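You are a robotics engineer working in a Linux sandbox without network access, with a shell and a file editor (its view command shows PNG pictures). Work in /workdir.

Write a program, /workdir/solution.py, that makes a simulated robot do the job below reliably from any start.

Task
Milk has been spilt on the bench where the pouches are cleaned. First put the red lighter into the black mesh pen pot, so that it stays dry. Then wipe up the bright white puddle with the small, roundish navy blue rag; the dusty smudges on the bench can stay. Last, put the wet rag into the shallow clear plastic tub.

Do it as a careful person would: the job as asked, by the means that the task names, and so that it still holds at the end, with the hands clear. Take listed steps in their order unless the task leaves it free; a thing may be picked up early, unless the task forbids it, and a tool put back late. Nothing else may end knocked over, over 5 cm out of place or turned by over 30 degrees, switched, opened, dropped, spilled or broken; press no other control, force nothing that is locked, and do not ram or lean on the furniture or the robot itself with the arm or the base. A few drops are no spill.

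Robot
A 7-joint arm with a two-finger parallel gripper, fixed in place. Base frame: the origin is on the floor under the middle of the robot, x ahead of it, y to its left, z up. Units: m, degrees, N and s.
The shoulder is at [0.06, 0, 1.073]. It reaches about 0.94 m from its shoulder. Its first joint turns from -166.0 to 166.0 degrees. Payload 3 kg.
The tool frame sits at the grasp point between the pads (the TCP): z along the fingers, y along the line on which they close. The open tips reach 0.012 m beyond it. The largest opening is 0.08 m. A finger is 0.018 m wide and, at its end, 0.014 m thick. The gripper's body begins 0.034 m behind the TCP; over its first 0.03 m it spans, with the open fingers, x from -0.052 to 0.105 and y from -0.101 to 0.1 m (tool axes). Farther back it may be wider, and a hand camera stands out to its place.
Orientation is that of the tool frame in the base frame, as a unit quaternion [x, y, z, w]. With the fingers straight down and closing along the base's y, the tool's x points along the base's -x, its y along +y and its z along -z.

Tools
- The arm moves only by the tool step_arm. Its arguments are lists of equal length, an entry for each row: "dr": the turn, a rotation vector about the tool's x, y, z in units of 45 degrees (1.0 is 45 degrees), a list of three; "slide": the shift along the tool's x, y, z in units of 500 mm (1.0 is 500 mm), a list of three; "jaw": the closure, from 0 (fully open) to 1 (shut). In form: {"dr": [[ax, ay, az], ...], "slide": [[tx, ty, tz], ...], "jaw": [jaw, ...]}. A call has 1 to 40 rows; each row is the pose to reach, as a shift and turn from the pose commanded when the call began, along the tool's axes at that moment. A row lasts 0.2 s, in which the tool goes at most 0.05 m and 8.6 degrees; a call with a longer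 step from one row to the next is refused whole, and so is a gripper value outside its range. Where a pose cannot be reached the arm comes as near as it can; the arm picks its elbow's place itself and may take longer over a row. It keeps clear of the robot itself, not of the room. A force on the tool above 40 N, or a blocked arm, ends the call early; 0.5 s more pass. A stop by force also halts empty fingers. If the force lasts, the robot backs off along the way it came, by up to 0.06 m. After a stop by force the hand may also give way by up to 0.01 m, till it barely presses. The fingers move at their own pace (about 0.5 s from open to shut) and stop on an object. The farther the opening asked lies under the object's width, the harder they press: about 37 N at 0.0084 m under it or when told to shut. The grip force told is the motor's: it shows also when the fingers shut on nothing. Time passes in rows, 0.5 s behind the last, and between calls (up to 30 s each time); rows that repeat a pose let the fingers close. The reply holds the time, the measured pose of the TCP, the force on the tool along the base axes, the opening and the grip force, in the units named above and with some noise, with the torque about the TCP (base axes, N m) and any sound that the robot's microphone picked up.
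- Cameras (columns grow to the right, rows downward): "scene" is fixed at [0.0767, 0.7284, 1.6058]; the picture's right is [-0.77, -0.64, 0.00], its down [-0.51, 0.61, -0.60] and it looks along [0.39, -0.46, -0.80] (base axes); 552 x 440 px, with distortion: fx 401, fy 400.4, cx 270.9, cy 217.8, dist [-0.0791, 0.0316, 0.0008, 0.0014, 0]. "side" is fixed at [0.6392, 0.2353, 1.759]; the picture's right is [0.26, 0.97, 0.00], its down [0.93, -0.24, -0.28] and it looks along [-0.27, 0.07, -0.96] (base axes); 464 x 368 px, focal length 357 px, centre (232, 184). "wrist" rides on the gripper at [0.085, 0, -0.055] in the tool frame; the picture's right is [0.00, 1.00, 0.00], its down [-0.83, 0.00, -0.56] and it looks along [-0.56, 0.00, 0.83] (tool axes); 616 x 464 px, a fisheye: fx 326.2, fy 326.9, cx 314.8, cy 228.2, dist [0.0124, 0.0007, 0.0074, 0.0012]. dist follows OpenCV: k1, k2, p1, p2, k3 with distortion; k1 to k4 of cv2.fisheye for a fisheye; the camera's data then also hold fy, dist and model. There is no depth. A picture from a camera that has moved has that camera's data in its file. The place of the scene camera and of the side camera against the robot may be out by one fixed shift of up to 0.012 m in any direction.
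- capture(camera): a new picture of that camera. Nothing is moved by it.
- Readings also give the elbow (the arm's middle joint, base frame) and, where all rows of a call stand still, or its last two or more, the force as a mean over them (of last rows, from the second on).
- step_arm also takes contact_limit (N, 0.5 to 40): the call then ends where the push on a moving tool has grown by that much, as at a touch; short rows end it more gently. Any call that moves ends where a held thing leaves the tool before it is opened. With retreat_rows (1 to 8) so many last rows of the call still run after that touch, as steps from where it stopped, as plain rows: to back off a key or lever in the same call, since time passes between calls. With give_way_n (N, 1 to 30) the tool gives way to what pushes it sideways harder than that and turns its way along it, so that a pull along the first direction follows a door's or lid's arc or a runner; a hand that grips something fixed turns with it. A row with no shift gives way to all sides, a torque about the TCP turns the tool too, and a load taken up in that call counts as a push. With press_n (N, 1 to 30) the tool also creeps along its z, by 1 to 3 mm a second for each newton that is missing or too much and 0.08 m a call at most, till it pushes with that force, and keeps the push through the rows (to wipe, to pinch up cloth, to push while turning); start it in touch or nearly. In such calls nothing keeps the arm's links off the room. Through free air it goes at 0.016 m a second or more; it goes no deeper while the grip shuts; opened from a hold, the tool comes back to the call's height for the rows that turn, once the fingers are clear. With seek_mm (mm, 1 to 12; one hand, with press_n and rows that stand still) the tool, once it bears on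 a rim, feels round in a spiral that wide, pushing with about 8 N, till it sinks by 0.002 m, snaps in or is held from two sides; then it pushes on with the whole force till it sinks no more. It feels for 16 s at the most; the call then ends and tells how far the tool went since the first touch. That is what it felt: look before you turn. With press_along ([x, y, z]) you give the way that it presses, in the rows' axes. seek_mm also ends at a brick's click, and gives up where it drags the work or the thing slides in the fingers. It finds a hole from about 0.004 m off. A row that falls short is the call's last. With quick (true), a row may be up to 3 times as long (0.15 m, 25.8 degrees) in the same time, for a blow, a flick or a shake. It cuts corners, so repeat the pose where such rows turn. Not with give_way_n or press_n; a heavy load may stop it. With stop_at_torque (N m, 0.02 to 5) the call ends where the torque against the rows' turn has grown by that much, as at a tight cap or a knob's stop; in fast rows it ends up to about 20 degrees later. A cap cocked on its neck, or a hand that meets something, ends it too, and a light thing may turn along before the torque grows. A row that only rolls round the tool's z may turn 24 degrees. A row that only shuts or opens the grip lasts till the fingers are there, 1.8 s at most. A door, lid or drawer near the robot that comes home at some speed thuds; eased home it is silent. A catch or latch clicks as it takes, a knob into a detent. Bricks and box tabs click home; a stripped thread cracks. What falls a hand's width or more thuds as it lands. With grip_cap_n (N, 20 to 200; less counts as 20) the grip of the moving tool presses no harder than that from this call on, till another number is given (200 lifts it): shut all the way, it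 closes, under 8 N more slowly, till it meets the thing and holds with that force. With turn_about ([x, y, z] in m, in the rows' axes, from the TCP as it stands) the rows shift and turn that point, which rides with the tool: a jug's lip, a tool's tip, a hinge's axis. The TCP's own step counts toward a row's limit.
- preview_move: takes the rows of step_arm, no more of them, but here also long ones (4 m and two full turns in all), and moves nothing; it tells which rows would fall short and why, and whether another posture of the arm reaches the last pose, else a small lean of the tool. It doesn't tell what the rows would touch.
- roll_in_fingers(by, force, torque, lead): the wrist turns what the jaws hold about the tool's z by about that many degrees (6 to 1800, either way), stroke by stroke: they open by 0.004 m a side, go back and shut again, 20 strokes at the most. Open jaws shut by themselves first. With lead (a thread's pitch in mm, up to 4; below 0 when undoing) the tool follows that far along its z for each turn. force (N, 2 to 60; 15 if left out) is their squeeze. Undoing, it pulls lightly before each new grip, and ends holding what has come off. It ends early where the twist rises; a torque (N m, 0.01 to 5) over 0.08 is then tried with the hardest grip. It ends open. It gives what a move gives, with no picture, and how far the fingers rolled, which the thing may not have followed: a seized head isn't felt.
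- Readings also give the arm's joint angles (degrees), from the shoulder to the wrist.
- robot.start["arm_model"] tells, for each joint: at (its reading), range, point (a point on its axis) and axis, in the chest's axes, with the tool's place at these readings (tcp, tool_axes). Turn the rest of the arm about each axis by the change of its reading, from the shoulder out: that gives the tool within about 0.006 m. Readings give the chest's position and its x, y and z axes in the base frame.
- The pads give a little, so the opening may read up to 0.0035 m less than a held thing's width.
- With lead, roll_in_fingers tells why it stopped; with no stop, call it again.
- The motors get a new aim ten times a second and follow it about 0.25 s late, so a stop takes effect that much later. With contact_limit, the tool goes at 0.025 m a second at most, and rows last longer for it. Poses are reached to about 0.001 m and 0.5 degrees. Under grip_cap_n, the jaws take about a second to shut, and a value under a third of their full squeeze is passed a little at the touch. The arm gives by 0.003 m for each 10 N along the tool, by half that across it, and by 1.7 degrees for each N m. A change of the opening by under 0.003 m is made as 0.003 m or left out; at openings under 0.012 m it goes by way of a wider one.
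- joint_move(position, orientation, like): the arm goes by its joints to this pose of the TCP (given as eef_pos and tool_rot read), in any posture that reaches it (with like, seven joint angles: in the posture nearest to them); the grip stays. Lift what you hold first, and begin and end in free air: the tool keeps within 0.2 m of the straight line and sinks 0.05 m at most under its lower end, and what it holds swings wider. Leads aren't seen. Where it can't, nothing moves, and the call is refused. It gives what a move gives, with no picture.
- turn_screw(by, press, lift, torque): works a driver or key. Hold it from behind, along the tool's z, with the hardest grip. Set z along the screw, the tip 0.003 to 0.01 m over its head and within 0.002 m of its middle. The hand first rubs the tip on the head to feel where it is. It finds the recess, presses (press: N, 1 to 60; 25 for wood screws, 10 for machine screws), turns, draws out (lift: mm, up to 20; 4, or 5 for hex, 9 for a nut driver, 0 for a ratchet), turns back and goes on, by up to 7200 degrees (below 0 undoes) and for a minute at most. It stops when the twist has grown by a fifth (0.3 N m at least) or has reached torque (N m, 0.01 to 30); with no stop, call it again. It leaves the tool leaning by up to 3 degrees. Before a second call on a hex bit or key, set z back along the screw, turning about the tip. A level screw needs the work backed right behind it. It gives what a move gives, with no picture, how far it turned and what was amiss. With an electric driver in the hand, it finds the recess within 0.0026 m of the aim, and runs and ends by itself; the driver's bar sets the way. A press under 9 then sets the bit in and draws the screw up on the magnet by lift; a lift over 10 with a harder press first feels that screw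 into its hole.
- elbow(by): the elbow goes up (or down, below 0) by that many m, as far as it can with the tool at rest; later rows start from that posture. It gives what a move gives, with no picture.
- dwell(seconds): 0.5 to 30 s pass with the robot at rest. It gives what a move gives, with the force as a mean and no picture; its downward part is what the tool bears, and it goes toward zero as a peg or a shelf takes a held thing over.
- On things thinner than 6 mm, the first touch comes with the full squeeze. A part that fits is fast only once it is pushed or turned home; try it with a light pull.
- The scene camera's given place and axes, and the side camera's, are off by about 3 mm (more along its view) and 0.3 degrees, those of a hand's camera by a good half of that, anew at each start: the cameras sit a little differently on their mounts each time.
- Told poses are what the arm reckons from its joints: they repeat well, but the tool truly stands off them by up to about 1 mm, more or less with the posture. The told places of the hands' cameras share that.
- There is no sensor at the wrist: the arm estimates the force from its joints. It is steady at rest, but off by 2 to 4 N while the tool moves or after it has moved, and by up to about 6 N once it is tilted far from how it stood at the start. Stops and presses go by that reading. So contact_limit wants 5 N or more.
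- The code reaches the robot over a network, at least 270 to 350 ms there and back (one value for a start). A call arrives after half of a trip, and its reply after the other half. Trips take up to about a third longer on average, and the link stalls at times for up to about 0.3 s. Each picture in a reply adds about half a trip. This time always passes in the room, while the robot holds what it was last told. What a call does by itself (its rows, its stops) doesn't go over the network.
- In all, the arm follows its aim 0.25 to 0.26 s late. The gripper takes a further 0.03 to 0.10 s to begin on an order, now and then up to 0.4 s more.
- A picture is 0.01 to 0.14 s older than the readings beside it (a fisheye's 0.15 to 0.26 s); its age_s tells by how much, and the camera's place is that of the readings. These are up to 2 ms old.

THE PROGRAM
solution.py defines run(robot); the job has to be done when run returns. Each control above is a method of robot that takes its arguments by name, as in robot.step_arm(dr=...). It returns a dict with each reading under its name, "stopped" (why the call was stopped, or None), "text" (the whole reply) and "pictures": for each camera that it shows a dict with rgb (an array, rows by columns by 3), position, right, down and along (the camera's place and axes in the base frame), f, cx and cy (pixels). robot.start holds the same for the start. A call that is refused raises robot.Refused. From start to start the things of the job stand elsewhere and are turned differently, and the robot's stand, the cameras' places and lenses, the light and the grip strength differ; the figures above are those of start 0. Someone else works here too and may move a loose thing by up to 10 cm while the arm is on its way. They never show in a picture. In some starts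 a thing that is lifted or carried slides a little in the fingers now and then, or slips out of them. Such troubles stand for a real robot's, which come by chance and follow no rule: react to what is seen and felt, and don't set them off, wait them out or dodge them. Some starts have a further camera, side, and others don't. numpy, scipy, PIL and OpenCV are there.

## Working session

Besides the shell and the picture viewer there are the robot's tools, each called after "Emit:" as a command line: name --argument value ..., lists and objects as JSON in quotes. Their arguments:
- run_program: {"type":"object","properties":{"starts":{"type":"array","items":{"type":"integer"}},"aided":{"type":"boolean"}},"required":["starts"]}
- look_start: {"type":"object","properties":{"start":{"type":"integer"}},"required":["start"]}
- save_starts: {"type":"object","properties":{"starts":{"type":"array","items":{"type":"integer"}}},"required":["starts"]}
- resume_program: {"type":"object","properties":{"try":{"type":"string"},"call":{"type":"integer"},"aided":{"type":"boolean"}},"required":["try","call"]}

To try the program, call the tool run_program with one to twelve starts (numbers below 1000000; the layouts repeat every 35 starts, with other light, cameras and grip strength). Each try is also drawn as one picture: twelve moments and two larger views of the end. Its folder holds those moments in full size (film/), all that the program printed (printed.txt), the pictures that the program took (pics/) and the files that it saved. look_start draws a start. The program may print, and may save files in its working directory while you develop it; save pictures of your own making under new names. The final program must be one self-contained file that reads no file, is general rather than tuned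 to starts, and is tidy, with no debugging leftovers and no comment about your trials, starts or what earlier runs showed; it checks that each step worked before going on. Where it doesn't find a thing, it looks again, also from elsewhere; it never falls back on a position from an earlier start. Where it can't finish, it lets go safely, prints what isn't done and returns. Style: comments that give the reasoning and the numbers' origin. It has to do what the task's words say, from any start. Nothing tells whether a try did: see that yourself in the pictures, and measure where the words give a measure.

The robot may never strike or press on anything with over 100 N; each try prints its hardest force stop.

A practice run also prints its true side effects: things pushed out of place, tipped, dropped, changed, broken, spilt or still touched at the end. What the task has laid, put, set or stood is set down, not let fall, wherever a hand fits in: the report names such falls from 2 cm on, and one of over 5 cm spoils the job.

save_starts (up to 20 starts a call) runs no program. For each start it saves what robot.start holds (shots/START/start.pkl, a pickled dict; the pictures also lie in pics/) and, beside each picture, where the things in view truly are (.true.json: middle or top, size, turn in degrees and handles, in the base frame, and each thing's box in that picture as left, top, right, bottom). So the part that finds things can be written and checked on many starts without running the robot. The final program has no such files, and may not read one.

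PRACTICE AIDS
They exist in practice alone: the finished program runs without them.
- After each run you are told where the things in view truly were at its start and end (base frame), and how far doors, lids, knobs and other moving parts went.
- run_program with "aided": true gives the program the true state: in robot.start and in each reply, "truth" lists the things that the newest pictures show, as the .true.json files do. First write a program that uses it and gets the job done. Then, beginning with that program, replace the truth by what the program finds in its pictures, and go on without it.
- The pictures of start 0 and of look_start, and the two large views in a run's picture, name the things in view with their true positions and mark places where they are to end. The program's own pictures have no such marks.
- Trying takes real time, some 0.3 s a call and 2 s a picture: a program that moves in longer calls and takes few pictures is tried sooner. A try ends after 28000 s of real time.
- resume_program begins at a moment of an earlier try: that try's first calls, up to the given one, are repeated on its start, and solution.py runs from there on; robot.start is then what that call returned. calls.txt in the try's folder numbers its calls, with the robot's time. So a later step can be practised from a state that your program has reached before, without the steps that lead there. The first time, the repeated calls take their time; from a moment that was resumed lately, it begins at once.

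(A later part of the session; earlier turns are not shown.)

```bash
cd /workdir; sed -n 1,420p solution.py
```

```text
"""Lighter into the pen pot, milk wiped up with the rag, rag into the tub.

The hand camera first surveys the bench. That gives the five things of the job and a
height map of everything else, against which the poses of the hand are checked. Each
thing is looked at again just before it is used, since it may have been moved, and each
step is checked in a new picture before the next one begins.

Units are m, degrees and N. A pose is (x, y, z, yaw, pitch, roll): with no pitch or roll
the fingers point down and the hand camera faces along yaw; a positive pitch raises the
camera's side of the hand, and roll leans the hand along the line of the jaws.

Poses are chosen from many candidates by a sum of costs. All costs share one scale: 1 is
a mild drawback (so a divisor tells how much of something counts as that), 4 is the very
limit of a gap or a joint, and what cannot be done costs infinitely much.
"""
from collections import namedtuple
from contextlib import suppress

import cv2
import numpy as np
from scipy import ndimage
from scipy.optimize import least_squares
from scipy.spatial.transform import Rotation

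# The measured height of the bench and sizes of the things; HALF is half of length and width.
BENCH = 0.760
LIGHTER_HALF, LIGHTER_THICKNESS = np.array([0.0405, 0.0115]), 0.012
LIGHTER_BODY = 0.066                    # the red part; the rest is the head with the gas key
POT_RADIUS, POT_HEIGHT = 0.040, 0.098
TUB_HALF, TUB_HEIGHT, TUB_CORNER = np.array([0.065, 0.0375]), 0.045, 0.012
RAG_RADIUS = 0.075
LOW = BENCH + 0.003                     # the floors of the pot and the tub, and the flat rag's top
RIM = BENCH + POT_HEIGHT - 0.003        # the middle of the pot's rim
MOVED = 0.1                             # how far someone else may shift a loose thing
SURVEYED = 0.55                         # how far the survey sees round the middle of the work

# The robot, from its description and its arm model.
SHOULDER = np.array([0.06, 0.0, 1.073])
UPPER_ARM, FOREARM = 0.3266, 0.3928     # shoulder to elbow, elbow to wrist
FOREARM_KINK = 12.1                     # joint 5's axis misses the elbow by this angle
WRIST_BACK, WRIST_ASIDE = 0.207, 0.088  # the wrist's centre from the TCP, along and across z
REACH = 0.88                            # with the hand leaning by no more than 30 degrees
EASY_REACH = 0.75                       # with the hand nearly upright
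OPENING, TIP, FINGER_HALF, FINGER_THICKNESS = 0.08, 0.012, 0.009, 0.014
CAMERA_PLACE, CAMERA_AXIS = np.array([0.085, 0.0, -0.055]), np.array([-0.56, 0.0, 0.83])
UP = np.array([0.0, 0.0, 1.0, 0.0, 0.0, 0.0])

Thing = namedtuple("Thing", "xy yaw")
Patch = namedtuple("Patch", "xy points")


class Setback(Exception):
    """A step did not work; the message says what was seen or felt."""


def heading(angle):
    """Unit vector(s) in the bench's plane."""
    return np.stack([np.cos(np.radians(angle)), np.sin(np.radians(angle))], -1)


def bearing(p):
    """The direction in which points or poses lie from the shoulder."""
    return np.degrees(np.arctan2(p[..., 1] - SHOULDER[1], p[..., 0] - SHOULDER[0]))


def wrap(angle, period=360):
    return (angle + period / 2) % period - period / 2


def length(v):
    return np.linalg.norm(v, axis=-1)


def unit(v):
    return v / np.maximum(length(v), 1e-9)[..., None]


def within_reach(xy):
    """The ring between the robot's own stand and its full stretch."""
    distance = length(xy - SHOULDER[:2])
    return (0.35 < distance) & (distance < REACH)


def at_height(xy, z):
    xy = np.asarray(xy, float)
    return np.concatenate([xy, np.full(xy.shape[:-1] + (1,), z)], -1)


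def in_frame(xy, thing):
    """Points as (along, across) a thing."""
    return (xy - thing.xy) @ np.stack([heading(thing.yaw), heading(thing.yaw + 90)], 1)


def box_distance(uv, half, corner=0.0):
    """Signed distance from a rectangle with rounded corners."""
    q = np.abs(uv) - half + corner
    return length(np.maximum(q, 0)) + np.minimum(q.max(-1), 0) - corner


def combinations(*values):
    """One row for each combination of the values."""
    return np.stack(np.meshgrid(*values, indexing="ij"), -1).reshape(-1, len(values)).astype(float)


def disc(radius):
    return cv2.getStructuringElement(cv2.MORPH_ELLIPSE, (2 * int(radius) + 1,) * 2)


def morph(mask, operation, radius):
    return cv2.morphologyEx(mask.astype(np.uint8), operation, disc(radius)) > 0


# ---------------------------------------------------------------------------- pictures

class Grid:
    """A level square of cells; axis 0 runs along x, axis 1 along y."""

    def __init__(self, centre, half, cell):
        ticks = np.arange(-round(half / cell), round(half / cell) + 1) * cell
        self.cell = cell
        self.xy = np.stack(np.meshgrid(centre[0] + ticks, centre[1] + ticks, indexing="ij"), -1)

    def index(self, xy):
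        return (xy - self.xy[0, 0]) / self.cell

    def read(self, values, xy):
        where = np.moveaxis(self.index(np.atleast_2d(xy)), -1, 0)
        return ndimage.map_coordinates(values, where, order=1, mode="nearest")

    def blobs(self, mask, least_area):
        """The connected parts of a mask, the largest first."""
        labels, _ = ndimage.label(mask)
        areas = np.bincount(labels.ravel())[1:] * self.cell ** 2
        return [labels == k + 1 for k in np.argsort(-areas) if areas[k] >= least_area]

    def patch(self, mask):
        return Patch(self.xy[mask].mean(0), self.xy[mask])

    def depth(self, mask):
        """How far each cell lies inside a mask."""
        return ndimage.distance_transform_edt(np.pad(mask, 1))[1:-1, 1:-1] * self.cell

    def mask(self, points):
        """The cells that hold any of the points."""
        cells = np.zeros(self.xy.shape[:2], bool)
        cells[tuple(np.clip(np.rint(self.index(points)).astype(int), 0, len(cells) - 1).T)] = True
        return cells

    def gap(self, points):
        """How far each cell lies from the nearest of the points."""
        return ndimage.distance_transform_edt(~self.mask(points)) * self.cell


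class View:
    """A picture with its camera, sorted into colours.

    Colours are log ratios taken against the bench's own blue-grey, which cancels the
    exposure and the colour cast. Against it, neutral things (tub, pot, milk) have a
    blue-to-red ratio of about -0.16, the bench 0 +- 0.04 and the brown floor -0.55. The
    limits below lie about midway between the colours that they part.

    A layer is read only where it counts: in the whole picture, where it is free of the
    hand, where it is also uncovered by cloth, or where all that shows lies flat on the bench.
    """

    def __init__(self, picture, tint=None, hand=(), mount=(0.0,) * 6):
        self.picture, self.hand = picture, hand
        told = np.array([picture["right"], picture["down"], picture["along"]], float)
        self.eye = picture["position"] + mount[:3] @ told
        self.axes = Rotation.from_rotvec(mount[3:] @ told).apply(told)
        # The 8 keeps the grain in dark pixels from passing for colour.
        logs = np.log(cv2.GaussianBlur(np.asarray(picture["rgb"], np.float32), (0, 0), 0.8) + 8)
        self.whole, self.free = self.outside([]), self.outside(hand)
        self.tint = self._bench_tint(logs[self.free]) if tint is None else tint
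        logs -= self.tint
        r, g, b = np.moveaxis(logs, -1, 0)
        blue, plain = b - r, np.abs(g - (r + b) / 2) < 0.12
        self.bench = plain & (np.abs(blue) < 0.09)
        light = logs.mean(-1)
        self.light = light - np.median(light[self.bench & self.free] if self.bench.any() else light)
        self.red = (r - g > 0.6) & (g - b < 0.3)
        self.ruddy = (r - g > 0.25) & (g - b < 0.1)
        self.navy = (b - g > 0.27) & (g - r < b - g + 0.1) & (g - r > -0.05)
        self.vivid = (np.ptp(logs, axis=-1) > 0.9) & ~self.navy
        self.white = plain & (self.light > 0.5) & (blue < -0.07) & (blue > -0.33)
        self.grey = np.interp(blue, [-0.42, -0.3, -0.13, -0.05], [0, 1, 1, 0]) * plain
        self.uncovered = self.free & ~morph(self.vivid | self.navy | self.red, cv2.MORPH_DILATE, 2)
        self.floor = (blue < -0.35) & self.uncovered
        self.flat = self.free & ~morph(self.vivid | self.floor, cv2.MORPH_OPEN, 1)
        self.pale = np.where(self.floor, np.nan, self.light - 1.5 * blue)

    def outside(self, parts):
        """The pixels that the parts (boxes given by their points) leave free, with a margin."""
        covered = np.zeros(np.shape(self.picture["rgb"])[:2], np.uint8)
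        for part in parts:
            uv = self.project(part)
            uv = uv[np.isfinite(uv[:, 0])]
            if len(uv) > 2:
                cv2.fillConvexPoly(covered, cv2.convexHull(uv.astype(np.int32)), 1)
        return ~morph(covered, cv2.MORPH_DILATE, 9)

    @staticmethod
    def _bench_tint(logs):
        """The commonest greyish colour that is not brown."""
        blue = logs[:, 2] - logs[:, 0]
        greyish = np.abs(logs[:, 1] - logs.mean(1)) < 0.1
        greyish &= np.abs(logs[:, 1] - np.log(90)) < 0.6    # neither black nor white
        counts, edges = np.histogram(blue[greyish], 60, (0.0, 0.6))
        mode = edges[np.argmax(ndimage.gaussian_filter1d(counts.astype(float), 3))] + 0.005
        chosen = logs[greyish & (np.abs(blue - mode) < 0.06)]
        if not len(chosen):
            return np.zeros(3, np.float32)
        return (chosen - chosen.mean(1, keepdims=True)).mean(0)

    def project(self, points):
        """Pixels of points in the base frame, by OpenCV's lens models; NaN out of sight."""
        c = self.picture
        x, y, z = np.moveaxis((points - self.eye) @ self.axes.T, -1, 0)
        k = c.get("dist", np.zeros(5))
        off_axis = np.arctan2(np.hypot(x, y), z)
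        if c.get("model") == "fisheye":
            t = off_axis ** 2
            scale = off_axis * (1 + t * (k[0] + t * (k[1] + t * (k[2] + t * k[3]))))
            scale = np.where(off_axis < 1.4, scale / (np.hypot(x, y) + 1e-12), np.nan)
            u, v = x * scale, y * scale
        else:
            z = np.where(off_axis < 0.9, z, np.nan)
            x, y = x / z, y / z
            t = x * x + y * y
            scale = 1 + t * (k[0] + t * (k[1] + t * k[4]))
            u = x * scale + 2 * k[2] * x * y + k[3] * (t + 2 * x * x)
            v = y * scale + 2 * k[3] * x * y + k[2] * (t + 2 * y * y)
        return np.stack([c["cx"] + c["f"] * u, c["cy"] + c.get("fy", c["f"]) * v], -1)

    def sample(self, name, points, where="free"):
        """One of the colour layers at points in the base frame; NaN where it is not seen."""
        uv = np.nan_to_num(self.project(points), nan=-9).astype(np.float32)
        layer = np.where(getattr(self, where), getattr(self, name), np.nan).astype(np.float32)
        values = cv2.remap(layer, uv[..., 0], uv[..., 1], cv2.INTER_LINEAR, borderValue=np.nan)
        return values.reshape(points.shape[:-1])

    def lay(self, name, grid, z, where="free"):
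        """A colour layer as it falls on a level grid."""
        return self.sample(name, at_height(grid.xy, z), where)

    def sway(self, xy):
        """How the place of a mark on the bench changes with each of the mount's six errors."""
        ray = at_height(xy, BENCH) - self.eye
        moves = np.vstack([self.axes, np.cross(self.axes, ray)])
        return (moves - moves[:, 2:] * ray / ray[2])[:, :2].T


def find_mount(views, centre):
    """The shift and turn (rad), in its own axes, by which the hand camera sits off its told place.

    It is found by asking that the scuffs on the bench fall on the same places from every view.
    """
    grid, patch, play = Grid(centre, 0.4, 0.001), 18, 25    # in cells
    plans = [view.lay("light", grid, BENCH, "flat") for view in views]
    # Grain is finer than the scuffs, and the arm's shadow is softer.
    plans = [cv2.GaussianBlur(plan, (5, 5), 1.2) - cv2.GaussianBlur(plan, (19, 19), 6)
             for plan in plans]
    # The errors' usual sizes, from the camera's description, hold what the views leave open.
    usual = np.array([0.002, 0.002, 0.004, *np.radians([0.2] * 3)])
    sways, shifts = [np.diag(grid.cell / usual)], [np.zeros(6)]
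    for x, y in combinations(*[range(50, len(grid.xy) - 50, 30)] * 2).astype(int):
        around = [plan[x - patch - play:x + patch + play, y - patch - play:y + patch + play]
                  for plan in plans]
        seeing = [k for k, part in enumerate(around) if np.isfinite(part).all()]
        for a, b in ((a, b) for a in seeing for b in seeing if a < b):
            likeness = cv2.matchTemplate(around[b], around[a][play:-play, play:-play],
                                         cv2.TM_CCOEFF_NORMED)
            if likeness.max() > 0.6:
                sways.append(views[a].sway(grid.xy[x, y]) - views[b].sway(grid.xy[x, y]))
                shifts.append(grid.cell * (np.argwhere(likeness == likeness.max())[0] - play))
    sways, shifts = np.vstack(sways), np.hstack(shifts)
    fit = least_squares(lambda mount: sways @ mount - shifts, np.zeros(6), x_scale=usual,
                        loss="soft_l1", f_scale=grid.cell / 2)
    return fit.x


def mean_seen(layers):
    layers = np.array(layers)
    count = np.isfinite(layers).sum(0)
    return (np.nansum(layers, 0) / np.where(count, count, np.nan)).astype(np.float32)


def mosaic(views, name, grid, z, where="free"):
    """The mean of a layer over the views. Only what truly lies at height z stays sharp."""
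    return mean_seen([view.lay(name, grid, z, where) for view in views])


def outline_field(view, grid, height):
    """Arrows of length up to 1 into whatever is paler than the bench, along its outline.

    The outline of a thing with upright walls is its rim on the far side and its foot on
    the near side. Each is laid on its own level, so that they join into the ground plan.
    """
    to_eye = np.moveaxis(view.eye[:2] - grid.xy, -1, 0)
    sides = []
    for z, facing in ((BENCH + height, 1), (LOW, -1)):
        pale = cv2.GaussianBlur(view.lay("pale", grid, z, "uncovered"), (5, 5), 0.001 / grid.cell)
        # The tub is about 0.45 paler than the bench; a quarter of that within 2 mm is an edge.
        rise = np.array(np.gradient(pale)) * max(0.002 / grid.cell, 1) / 0.11
        size = np.hypot(*rise) + 1e-9
        sides.append(rise / size * np.tanh(size) * (facing * (rise * to_eye).sum(0) > 0))
    return np.where(np.isnan(sides).all(0), np.nan, np.nansum(sides, 0))


def mean_under(layer, stencil):
    """The mean of a layer under a stencil at every place; it fades where under half is seen."""
    weights = (stencil / stencil.sum()).astype(np.float32)
    total, seen = (cv2.filter2D(a.astype(np.float32), -1, weights, borderType=cv2.BORDER_CONSTANT)
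                   for a in (np.nan_to_num(layer), np.isfinite(layer)))
    return total / np.maximum(seen, 0.5)


def band(distance, low, high, cell):
    """A stencil with soft edges for low < distance < high."""
    return np.clip(np.minimum(distance - low, high - distance) / cell + 0.5, 0, 1)


def peak(grid, score):
    """The best place within the arm's reach, and its score."""
    score = score * within_reach(grid.xy)
    best = np.unravel_index(np.argmax(score), score.shape)
    return grid.xy[best], float(score[best])


# ---------------------------------------------------------------------------- the things

def match_pot(views, grid):
    """A grey disc on the bench with a thin grey ring straight above it, at the rim's height."""
    edge = length(Grid((0, 0), 0.055, grid.cell).xy) - POT_RADIUS
    low, high = (mosaic(views, "grey", grid, z, "uncovered") for z in (LOW, RIM))
    low -= mosaic(views, "white", grid, LOW, "uncovered")

    def ring(layer, inner, outer):
        return mean_under(layer, band(edge, inner, outer, grid.cell))

    base = ring(low, -0.01, 0.001) - ring(low, 0.001, 0.009)
    rim = ring(high, -0.003, 0.0005) - (ring(high, 0.002, 0.006) + ring(high, -0.009, -0.005)) / 2
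    xy, score = peak(grid, np.sqrt(np.maximum(base, 0) * np.maximum(rim, 0)))
    return Thing(xy, 0.0), score


def match_tub(views, grid, yaws):
    """A pale outline of the tub's shape that is grey, but not white, inside.

    The clearest of its four sides is left out, since any straight edge can supply one.
    """
    field = mean_seen([outline_field(view, grid, TUB_HEIGHT) for view in views])
    grey = (mosaic(views, "grey", grid, LOW, "uncovered")
            - 0.5 * mosaic(views, "white", grid, LOW, "uncovered"))
    # The rag may well hide its floor, but a pouch cannot stand in its place.
    grey[mosaic(views, "navy", grid, LOW) > 0.9] = 0.6
    grey[mosaic(views, "vivid", grid, LOW) > 0.9] = -0.5
    best = None, 0.0
    for yaw in yaws:
        uv = in_frame(Grid((0, 0), 0.085, grid.cell).xy, Thing(0.0, yaw))
        edge = box_distance(uv, TUB_HALF, TUB_CORNER)
        line = np.exp(-(edge / max(grid.cell, 0.0015)) ** 2)
        inward = -np.array(np.gradient(edge, grid.cell))
        ways = heading(yaw + np.arange(0, 360, 90))
        sides = [mean_under(rise, line * (facing > 0.7)) for rise, facing
                 in zip(np.tensordot(ways, field, 1), np.tensordot(ways, inward, 1))]
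        inside = np.clip(1.5 * mean_under(grey, edge < 0), 0, 1)
        xy, score = peak(grid, np.sort(sides, 0)[:3].mean(0) * inside)
        if score > best[1]:
            best = Thing(xy, float(yaw)), score
    return best


def find_pot(views, near, within):
    """A coarse fit and a fine one. The see-through mesh scores about 0.6, the tub's end 0.3."""
    rough, _ = match_pot(views, Grid(near, within + 0.05, 0.002))
    pot, score = match_pot(views, Grid(rough.xy, 0.065, 0.0005))
    return pot if score > 0.4 else None


def rim_is_at(view, pot):
    """Whether a close, slanting view shows a dark ring just where the pot's rim should be."""
    grid = Grid(pot.xy, 0.075, 0.001)
    edge = length(Grid((0, 0), 0.055, grid.cell).xy) - POT_RADIUS
    light = view.lay("light", grid, RIM, "uncovered")
    # How much darker than both of its sides each narrow stripe is.
    stripes = cv2.morphologyEx(np.nan_to_num(light), cv2.MORPH_CLOSE, disc(6)) - light
    stripes = np.minimum(stripes / 0.5, 1)
    score = (mean_under(stripes, band(edge, -0.002, 0.001, grid.cell))
             - mean_under(stripes, band(edge, 0.004, 0.008, grid.cell)))
    xy, score = peak(grid, score * (length(grid.xy - pot.xy) < 0.025))
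    return score > 0.3 and length(xy - pot.xy) < 0.012


def find_tub(views, near, within):
    """A coarse fit and a fine one. A fifth of a full outline will do, as the walls are clear."""
    rough, _ = match_tub(views, Grid(near, within + 0.08, 0.003), range(0, 180, 6))
    if rough is None:
        return None
    tub, score = match_tub(views, Grid(rough.xy, 0.1, 0.001), rough.yaw + np.arange(-5, 6))
    return tub if score > 0.2 else None


def tub_is_at(view, tub):
    """Whether the tub still stands where it stood, to within the play that the fingers have."""
    seen, score = match_tub([view], Grid(tub.xy, 0.1, 0.001), tub.yaw + np.array([-2, 0, 2]))
    return score > 0.2 and length(seen.xy - tub.xy) < 0.01


def likeness_to_head(view, end):
    """How much one end of the lighter's body looks like its head.

    A black key and a metal hood lie side by side beyond that end, and the pale label stops
    short of it. Their places are measured from the body's middle.
    """
    def light(along, across):
        xy = end.xy + combinations(along, across) @ heading(np.array([end.yaw, end.yaw + 90]))
        return np.nan_to_num(view.sample("light", at_height(xy, BENCH + LIGHTER_THICKNESS))).mean()

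    key, hood = sorted(light([0.037, 0.04, 0.043], [side * 0.004, side * 0.007])
```

Emit:
run_program --starts '[105,110,121,122]'

```text
start 105: the program ran to its end; ended at 160 s after 62 calls; force stops 0; side effects: none; picture: runs/021_start105/film.png
truly, at the start (base frame, m): gas lighter middle [0.365, 0.572, 0.766], turned -165.0 degrees; pen pot middle [0.479, 0.381, 0.809], turned 44.0 degrees; navy wiping rag middle [0.524, 0.543, 0.761], its own corners [[0.46, 0.507, 0.761], [0.503, 0.469, 0.761], [0.603, 0.532, 0.761], [0.523, 0.618, 0.761]], 100% lying open; clear plastic tub middle [0.66, 0.185, 0.782], turned -142.0 degrees
truly, at the end (base frame, m): gas lighter middle [0.468, 0.379, 0.803], turned -174.0 degrees; pen pot middle [0.479, 0.381, 0.809], turned 44.0 degrees; navy wiping rag middle [0.657, 0.181, 0.775], its own corners [[0.617, 0.14, 0.786], [0.642, 0.16, 0.765], [0.701, 0.232, 0.767], [0.68, 0.178, 0.765]], 42% lying open; clear plastic tub middle [0.66, 0.185, 0.782], turned -142.0 degrees; wooden toggle middle [0.742, 0.106, 0.762], turned -45.0 degrees; slim red pouch middle [0.813, 0.4, 0.818]; small toothbrush for seams middle [0.728, 0.065, 0.764], turned -45.0 degrees; deep teal pouch middle [0.718, 0.481, 0.87]; slim red pouch middle [0.813, 0.4, 0.779]; tape roll on its spool middle [0.998, 0.041, 0.842], turned 172.0 degrees; shallow teal pouch middle [0.755, 0.556, 0.82]; tailor's chalk middle [0.464, 0.465, 0.763], turned 35.0 degrees; tape dispenser middle [1.022, 0.027, 0.805], turned -45.0 degrees; slim red pouch middle [0.745, 0.585, 0.778]; teal plastic cup middle [1.027, -0.01, 0.831], turned -45.0 degrees
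truly, parts that move: lighter key slides from 0 (shut) to 5 (open) mm: -0 at the start, -0 to -0 on the way, -0 at the end; spray trigger turns from 0 (shut) to 20 (open) degrees: -0 at the start, -0 to -0 on the way, -0 at the end
the lighter is not to be seen where it was; trying again
The lighter is in the pot, the milk is wiped up and the rag is in the tub.

start 110: the program ran to its end; ended at 167 s after 63 calls; force stops 0; side effects: none; picture: runs/021_start110/film.png
truly, at the start (base frame, m): gas lighter middle [0.312, 0.661, 0.766], turned 162.0 degrees; pen pot middle [0.397, 0.402, 0.809], turned 46.0 degrees; navy wiping rag middle [0.489, 0.578, 0.761], its own corners [[0.425, 0.542, 0.761], [0.468, 0.504, 0.761], [0.567, 0.567, 0.761], [0.488, 0.654, 0.761]], 100% lying open; clear plastic tub middle [0.607, 0.276, 0.782], turned 101.0 degrees
truly, at the end (base frame, m): gas lighter middle [0.399, 0.401, 0.795], turned 147.0 degrees; pen pot middle [0.398, 0.401, 0.809], turned 46.0 degrees; navy wiping rag middle [0.604, 0.274, 0.774], its own corners [[0.599, 0.212, 0.788], [0.649, 0.227, 0.77], [0.613, 0.331, 0.765], [0.598, 0.314, 0.765]], 53% lying open; clear plastic tub middle [0.607, 0.276, 0.782], turned 101.0 degrees; deep teal pouch middle [0.683, 0.517, 0.87]; slim red pouch middle [0.778, 0.435, 0.818]; slim red pouch middle [0.778, 0.435, 0.779]; wooden toggle middle [0.707, 0.141, 0.762], turned -45.0 degrees; small toothbrush for seams middle [0.692, 0.1, 0.764], turned -45.0 degrees; tailor's chalk middle [0.429, 0.5, 0.763], turned 35.0 degrees; shallow teal pouch middle [0.72, 0.591, 0.82]; slim red pouch middle [0.71, 0.62, 0.778]
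truly, parts that move: lighter key slides from 0 (shut) to 5 (open) mm: -0 at the start, -0 to -0 on the way, -0 at the end; spray trigger turns from 0 (shut) to 20 (open) degrees: -0 at the start, -0 to -0 on the way, -0 at the end
the lighter is not to be seen where it was; trying again
The lighter is in the pot, the milk is wiped up and the rag is in the tub.

start 121: the program ran to its end; ended at 200 s after 76 calls; force stops 0; side effects: none; picture: runs/021_start121/film.png
truly, at the start (base frame, m): gas lighter middle [0.397, 0.651, 0.766], turned 53.0 degrees; pen pot middle [0.509, 0.403, 0.809], turned -16.0 degrees; navy wiping rag middle [0.56, 0.578, 0.761], its own corners [[0.496, 0.542, 0.761], [0.539, 0.504, 0.761], [0.638, 0.567, 0.761], [0.559, 0.654, 0.761]], 100% lying open; clear plastic tub middle [0.699, 0.368, 0.782], turned 136.0 degrees
truly, at the end (base frame, m): gas lighter middle [0.502, 0.395, 0.803], turned -148.0 degrees; pen pot middle [0.509, 0.403, 0.809], turned -16.0 degrees; navy wiping rag middle [0.689, 0.371, 0.774], its own corners [[0.706, 0.307, 0.77], [0.699, 0.322, 0.765], [0.685, 0.417, 0.787], [0.675, 0.414, 0.765]], 40% lying open; clear plastic tub middle [0.691, 0.366, 0.782], turned 137.0 degrees; deep teal pouch middle [0.753, 0.517, 0.87]; slim red pouch middle [0.848, 0.435, 0.818]; slim red pouch middle [0.848, 0.435, 0.779]; tailor's chalk middle [0.5, 0.5, 0.763], turned 35.0 degrees; shallow teal pouch middle [0.791, 0.591, 0.82]; slim red pouch middle [0.78, 0.62, 0.778]; wooden toggle middle [0.778, 0.141, 0.762], turned -45.0 degrees; small toothbrush for seams middle [0.763, 0.1, 0.764], turned -45.0 degrees; narrow teal pouch middle [0.743, 0.753, 0.81]
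truly, parts that move: lighter key slides from 0 (shut) to 5 (open) mm: -0 at the start, -0 to -0 on the way, -0 at the end; spray trigger turns from 0 (shut) to 20 (open) degrees: -0 at the start, -0 to -0 on the way, -0 at the end
the lighter is not to be seen where it was; trying again
The lighter is in the pot, the milk is wiped up and the rag is in the tub.

start 122: the program ran to its end; ended at 172 s after 63 calls; force stops 0; side effects: none; picture: runs/021_start122/film.png
truly, at the start (base frame, m): gas lighter middle [0.39, 0.496, 0.766], turned -172.0 degrees; pen pot middle [0.461, 0.332, 0.809], turned -129.0 degrees; navy wiping rag middle [0.56, 0.508, 0.761], its own corners [[0.496, 0.471, 0.761], [0.539, 0.433, 0.761], [0.638, 0.496, 0.761], [0.559, 0.583, 0.761]], 100% lying open; clear plastic tub middle [0.646, 0.322, 0.782], turned -44.0 degrees
truly, at the end (base frame, m): gas lighter middle [0.461, 0.335, 0.795], turned -146.0 degrees; pen pot middle [0.461, 0.335, 0.809], turned -130.0 degrees; navy wiping rag middle [0.653, 0.325, 0.775], its own corners [[0.6, 0.345, 0.77], [0.632, 0.322, 0.765], [0.711, 0.301, 0.796], [0.667, 0.348, 0.769]], 36% lying open; clear plastic tub middle [0.646, 0.322, 0.782], turned -44.0 degrees; deep teal pouch middle [0.753, 0.446, 0.87]; tailor's chalk middle [0.5, 0.429, 0.763], turned 35.0 degrees; slim red pouch middle [0.848, 0.364, 0.818]; shallow teal pouch middle [0.791, 0.52, 0.82]; slim red pouch middle [0.848, 0.364, 0.779]; slim red pouch middle [0.78, 0.549, 0.778]; wooden toggle middle [0.778, 0.071, 0.762], turned -45.0 degrees; narrow teal pouch middle [0.743, 0.682, 0.81]; small toothbrush for seams middle [0.763, 0.029, 0.764], turned -45.0 degrees; black-lined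 red pouch middle [0.415, 0.688, 0.828]
truly, parts that move: lighter key slides from 0 (shut) to 5 (open) mm: -0 at the start, -0 to -0 on the way, -0 at the end; spray trigger turns from 0 (shut) to 20 (open) degrees: -0 at the start, -0 to -0 on the way, -0 at the end
some milk is left; trying again
The lighter is in the pot, the milk is wiped up and the rag is in the tub.
```

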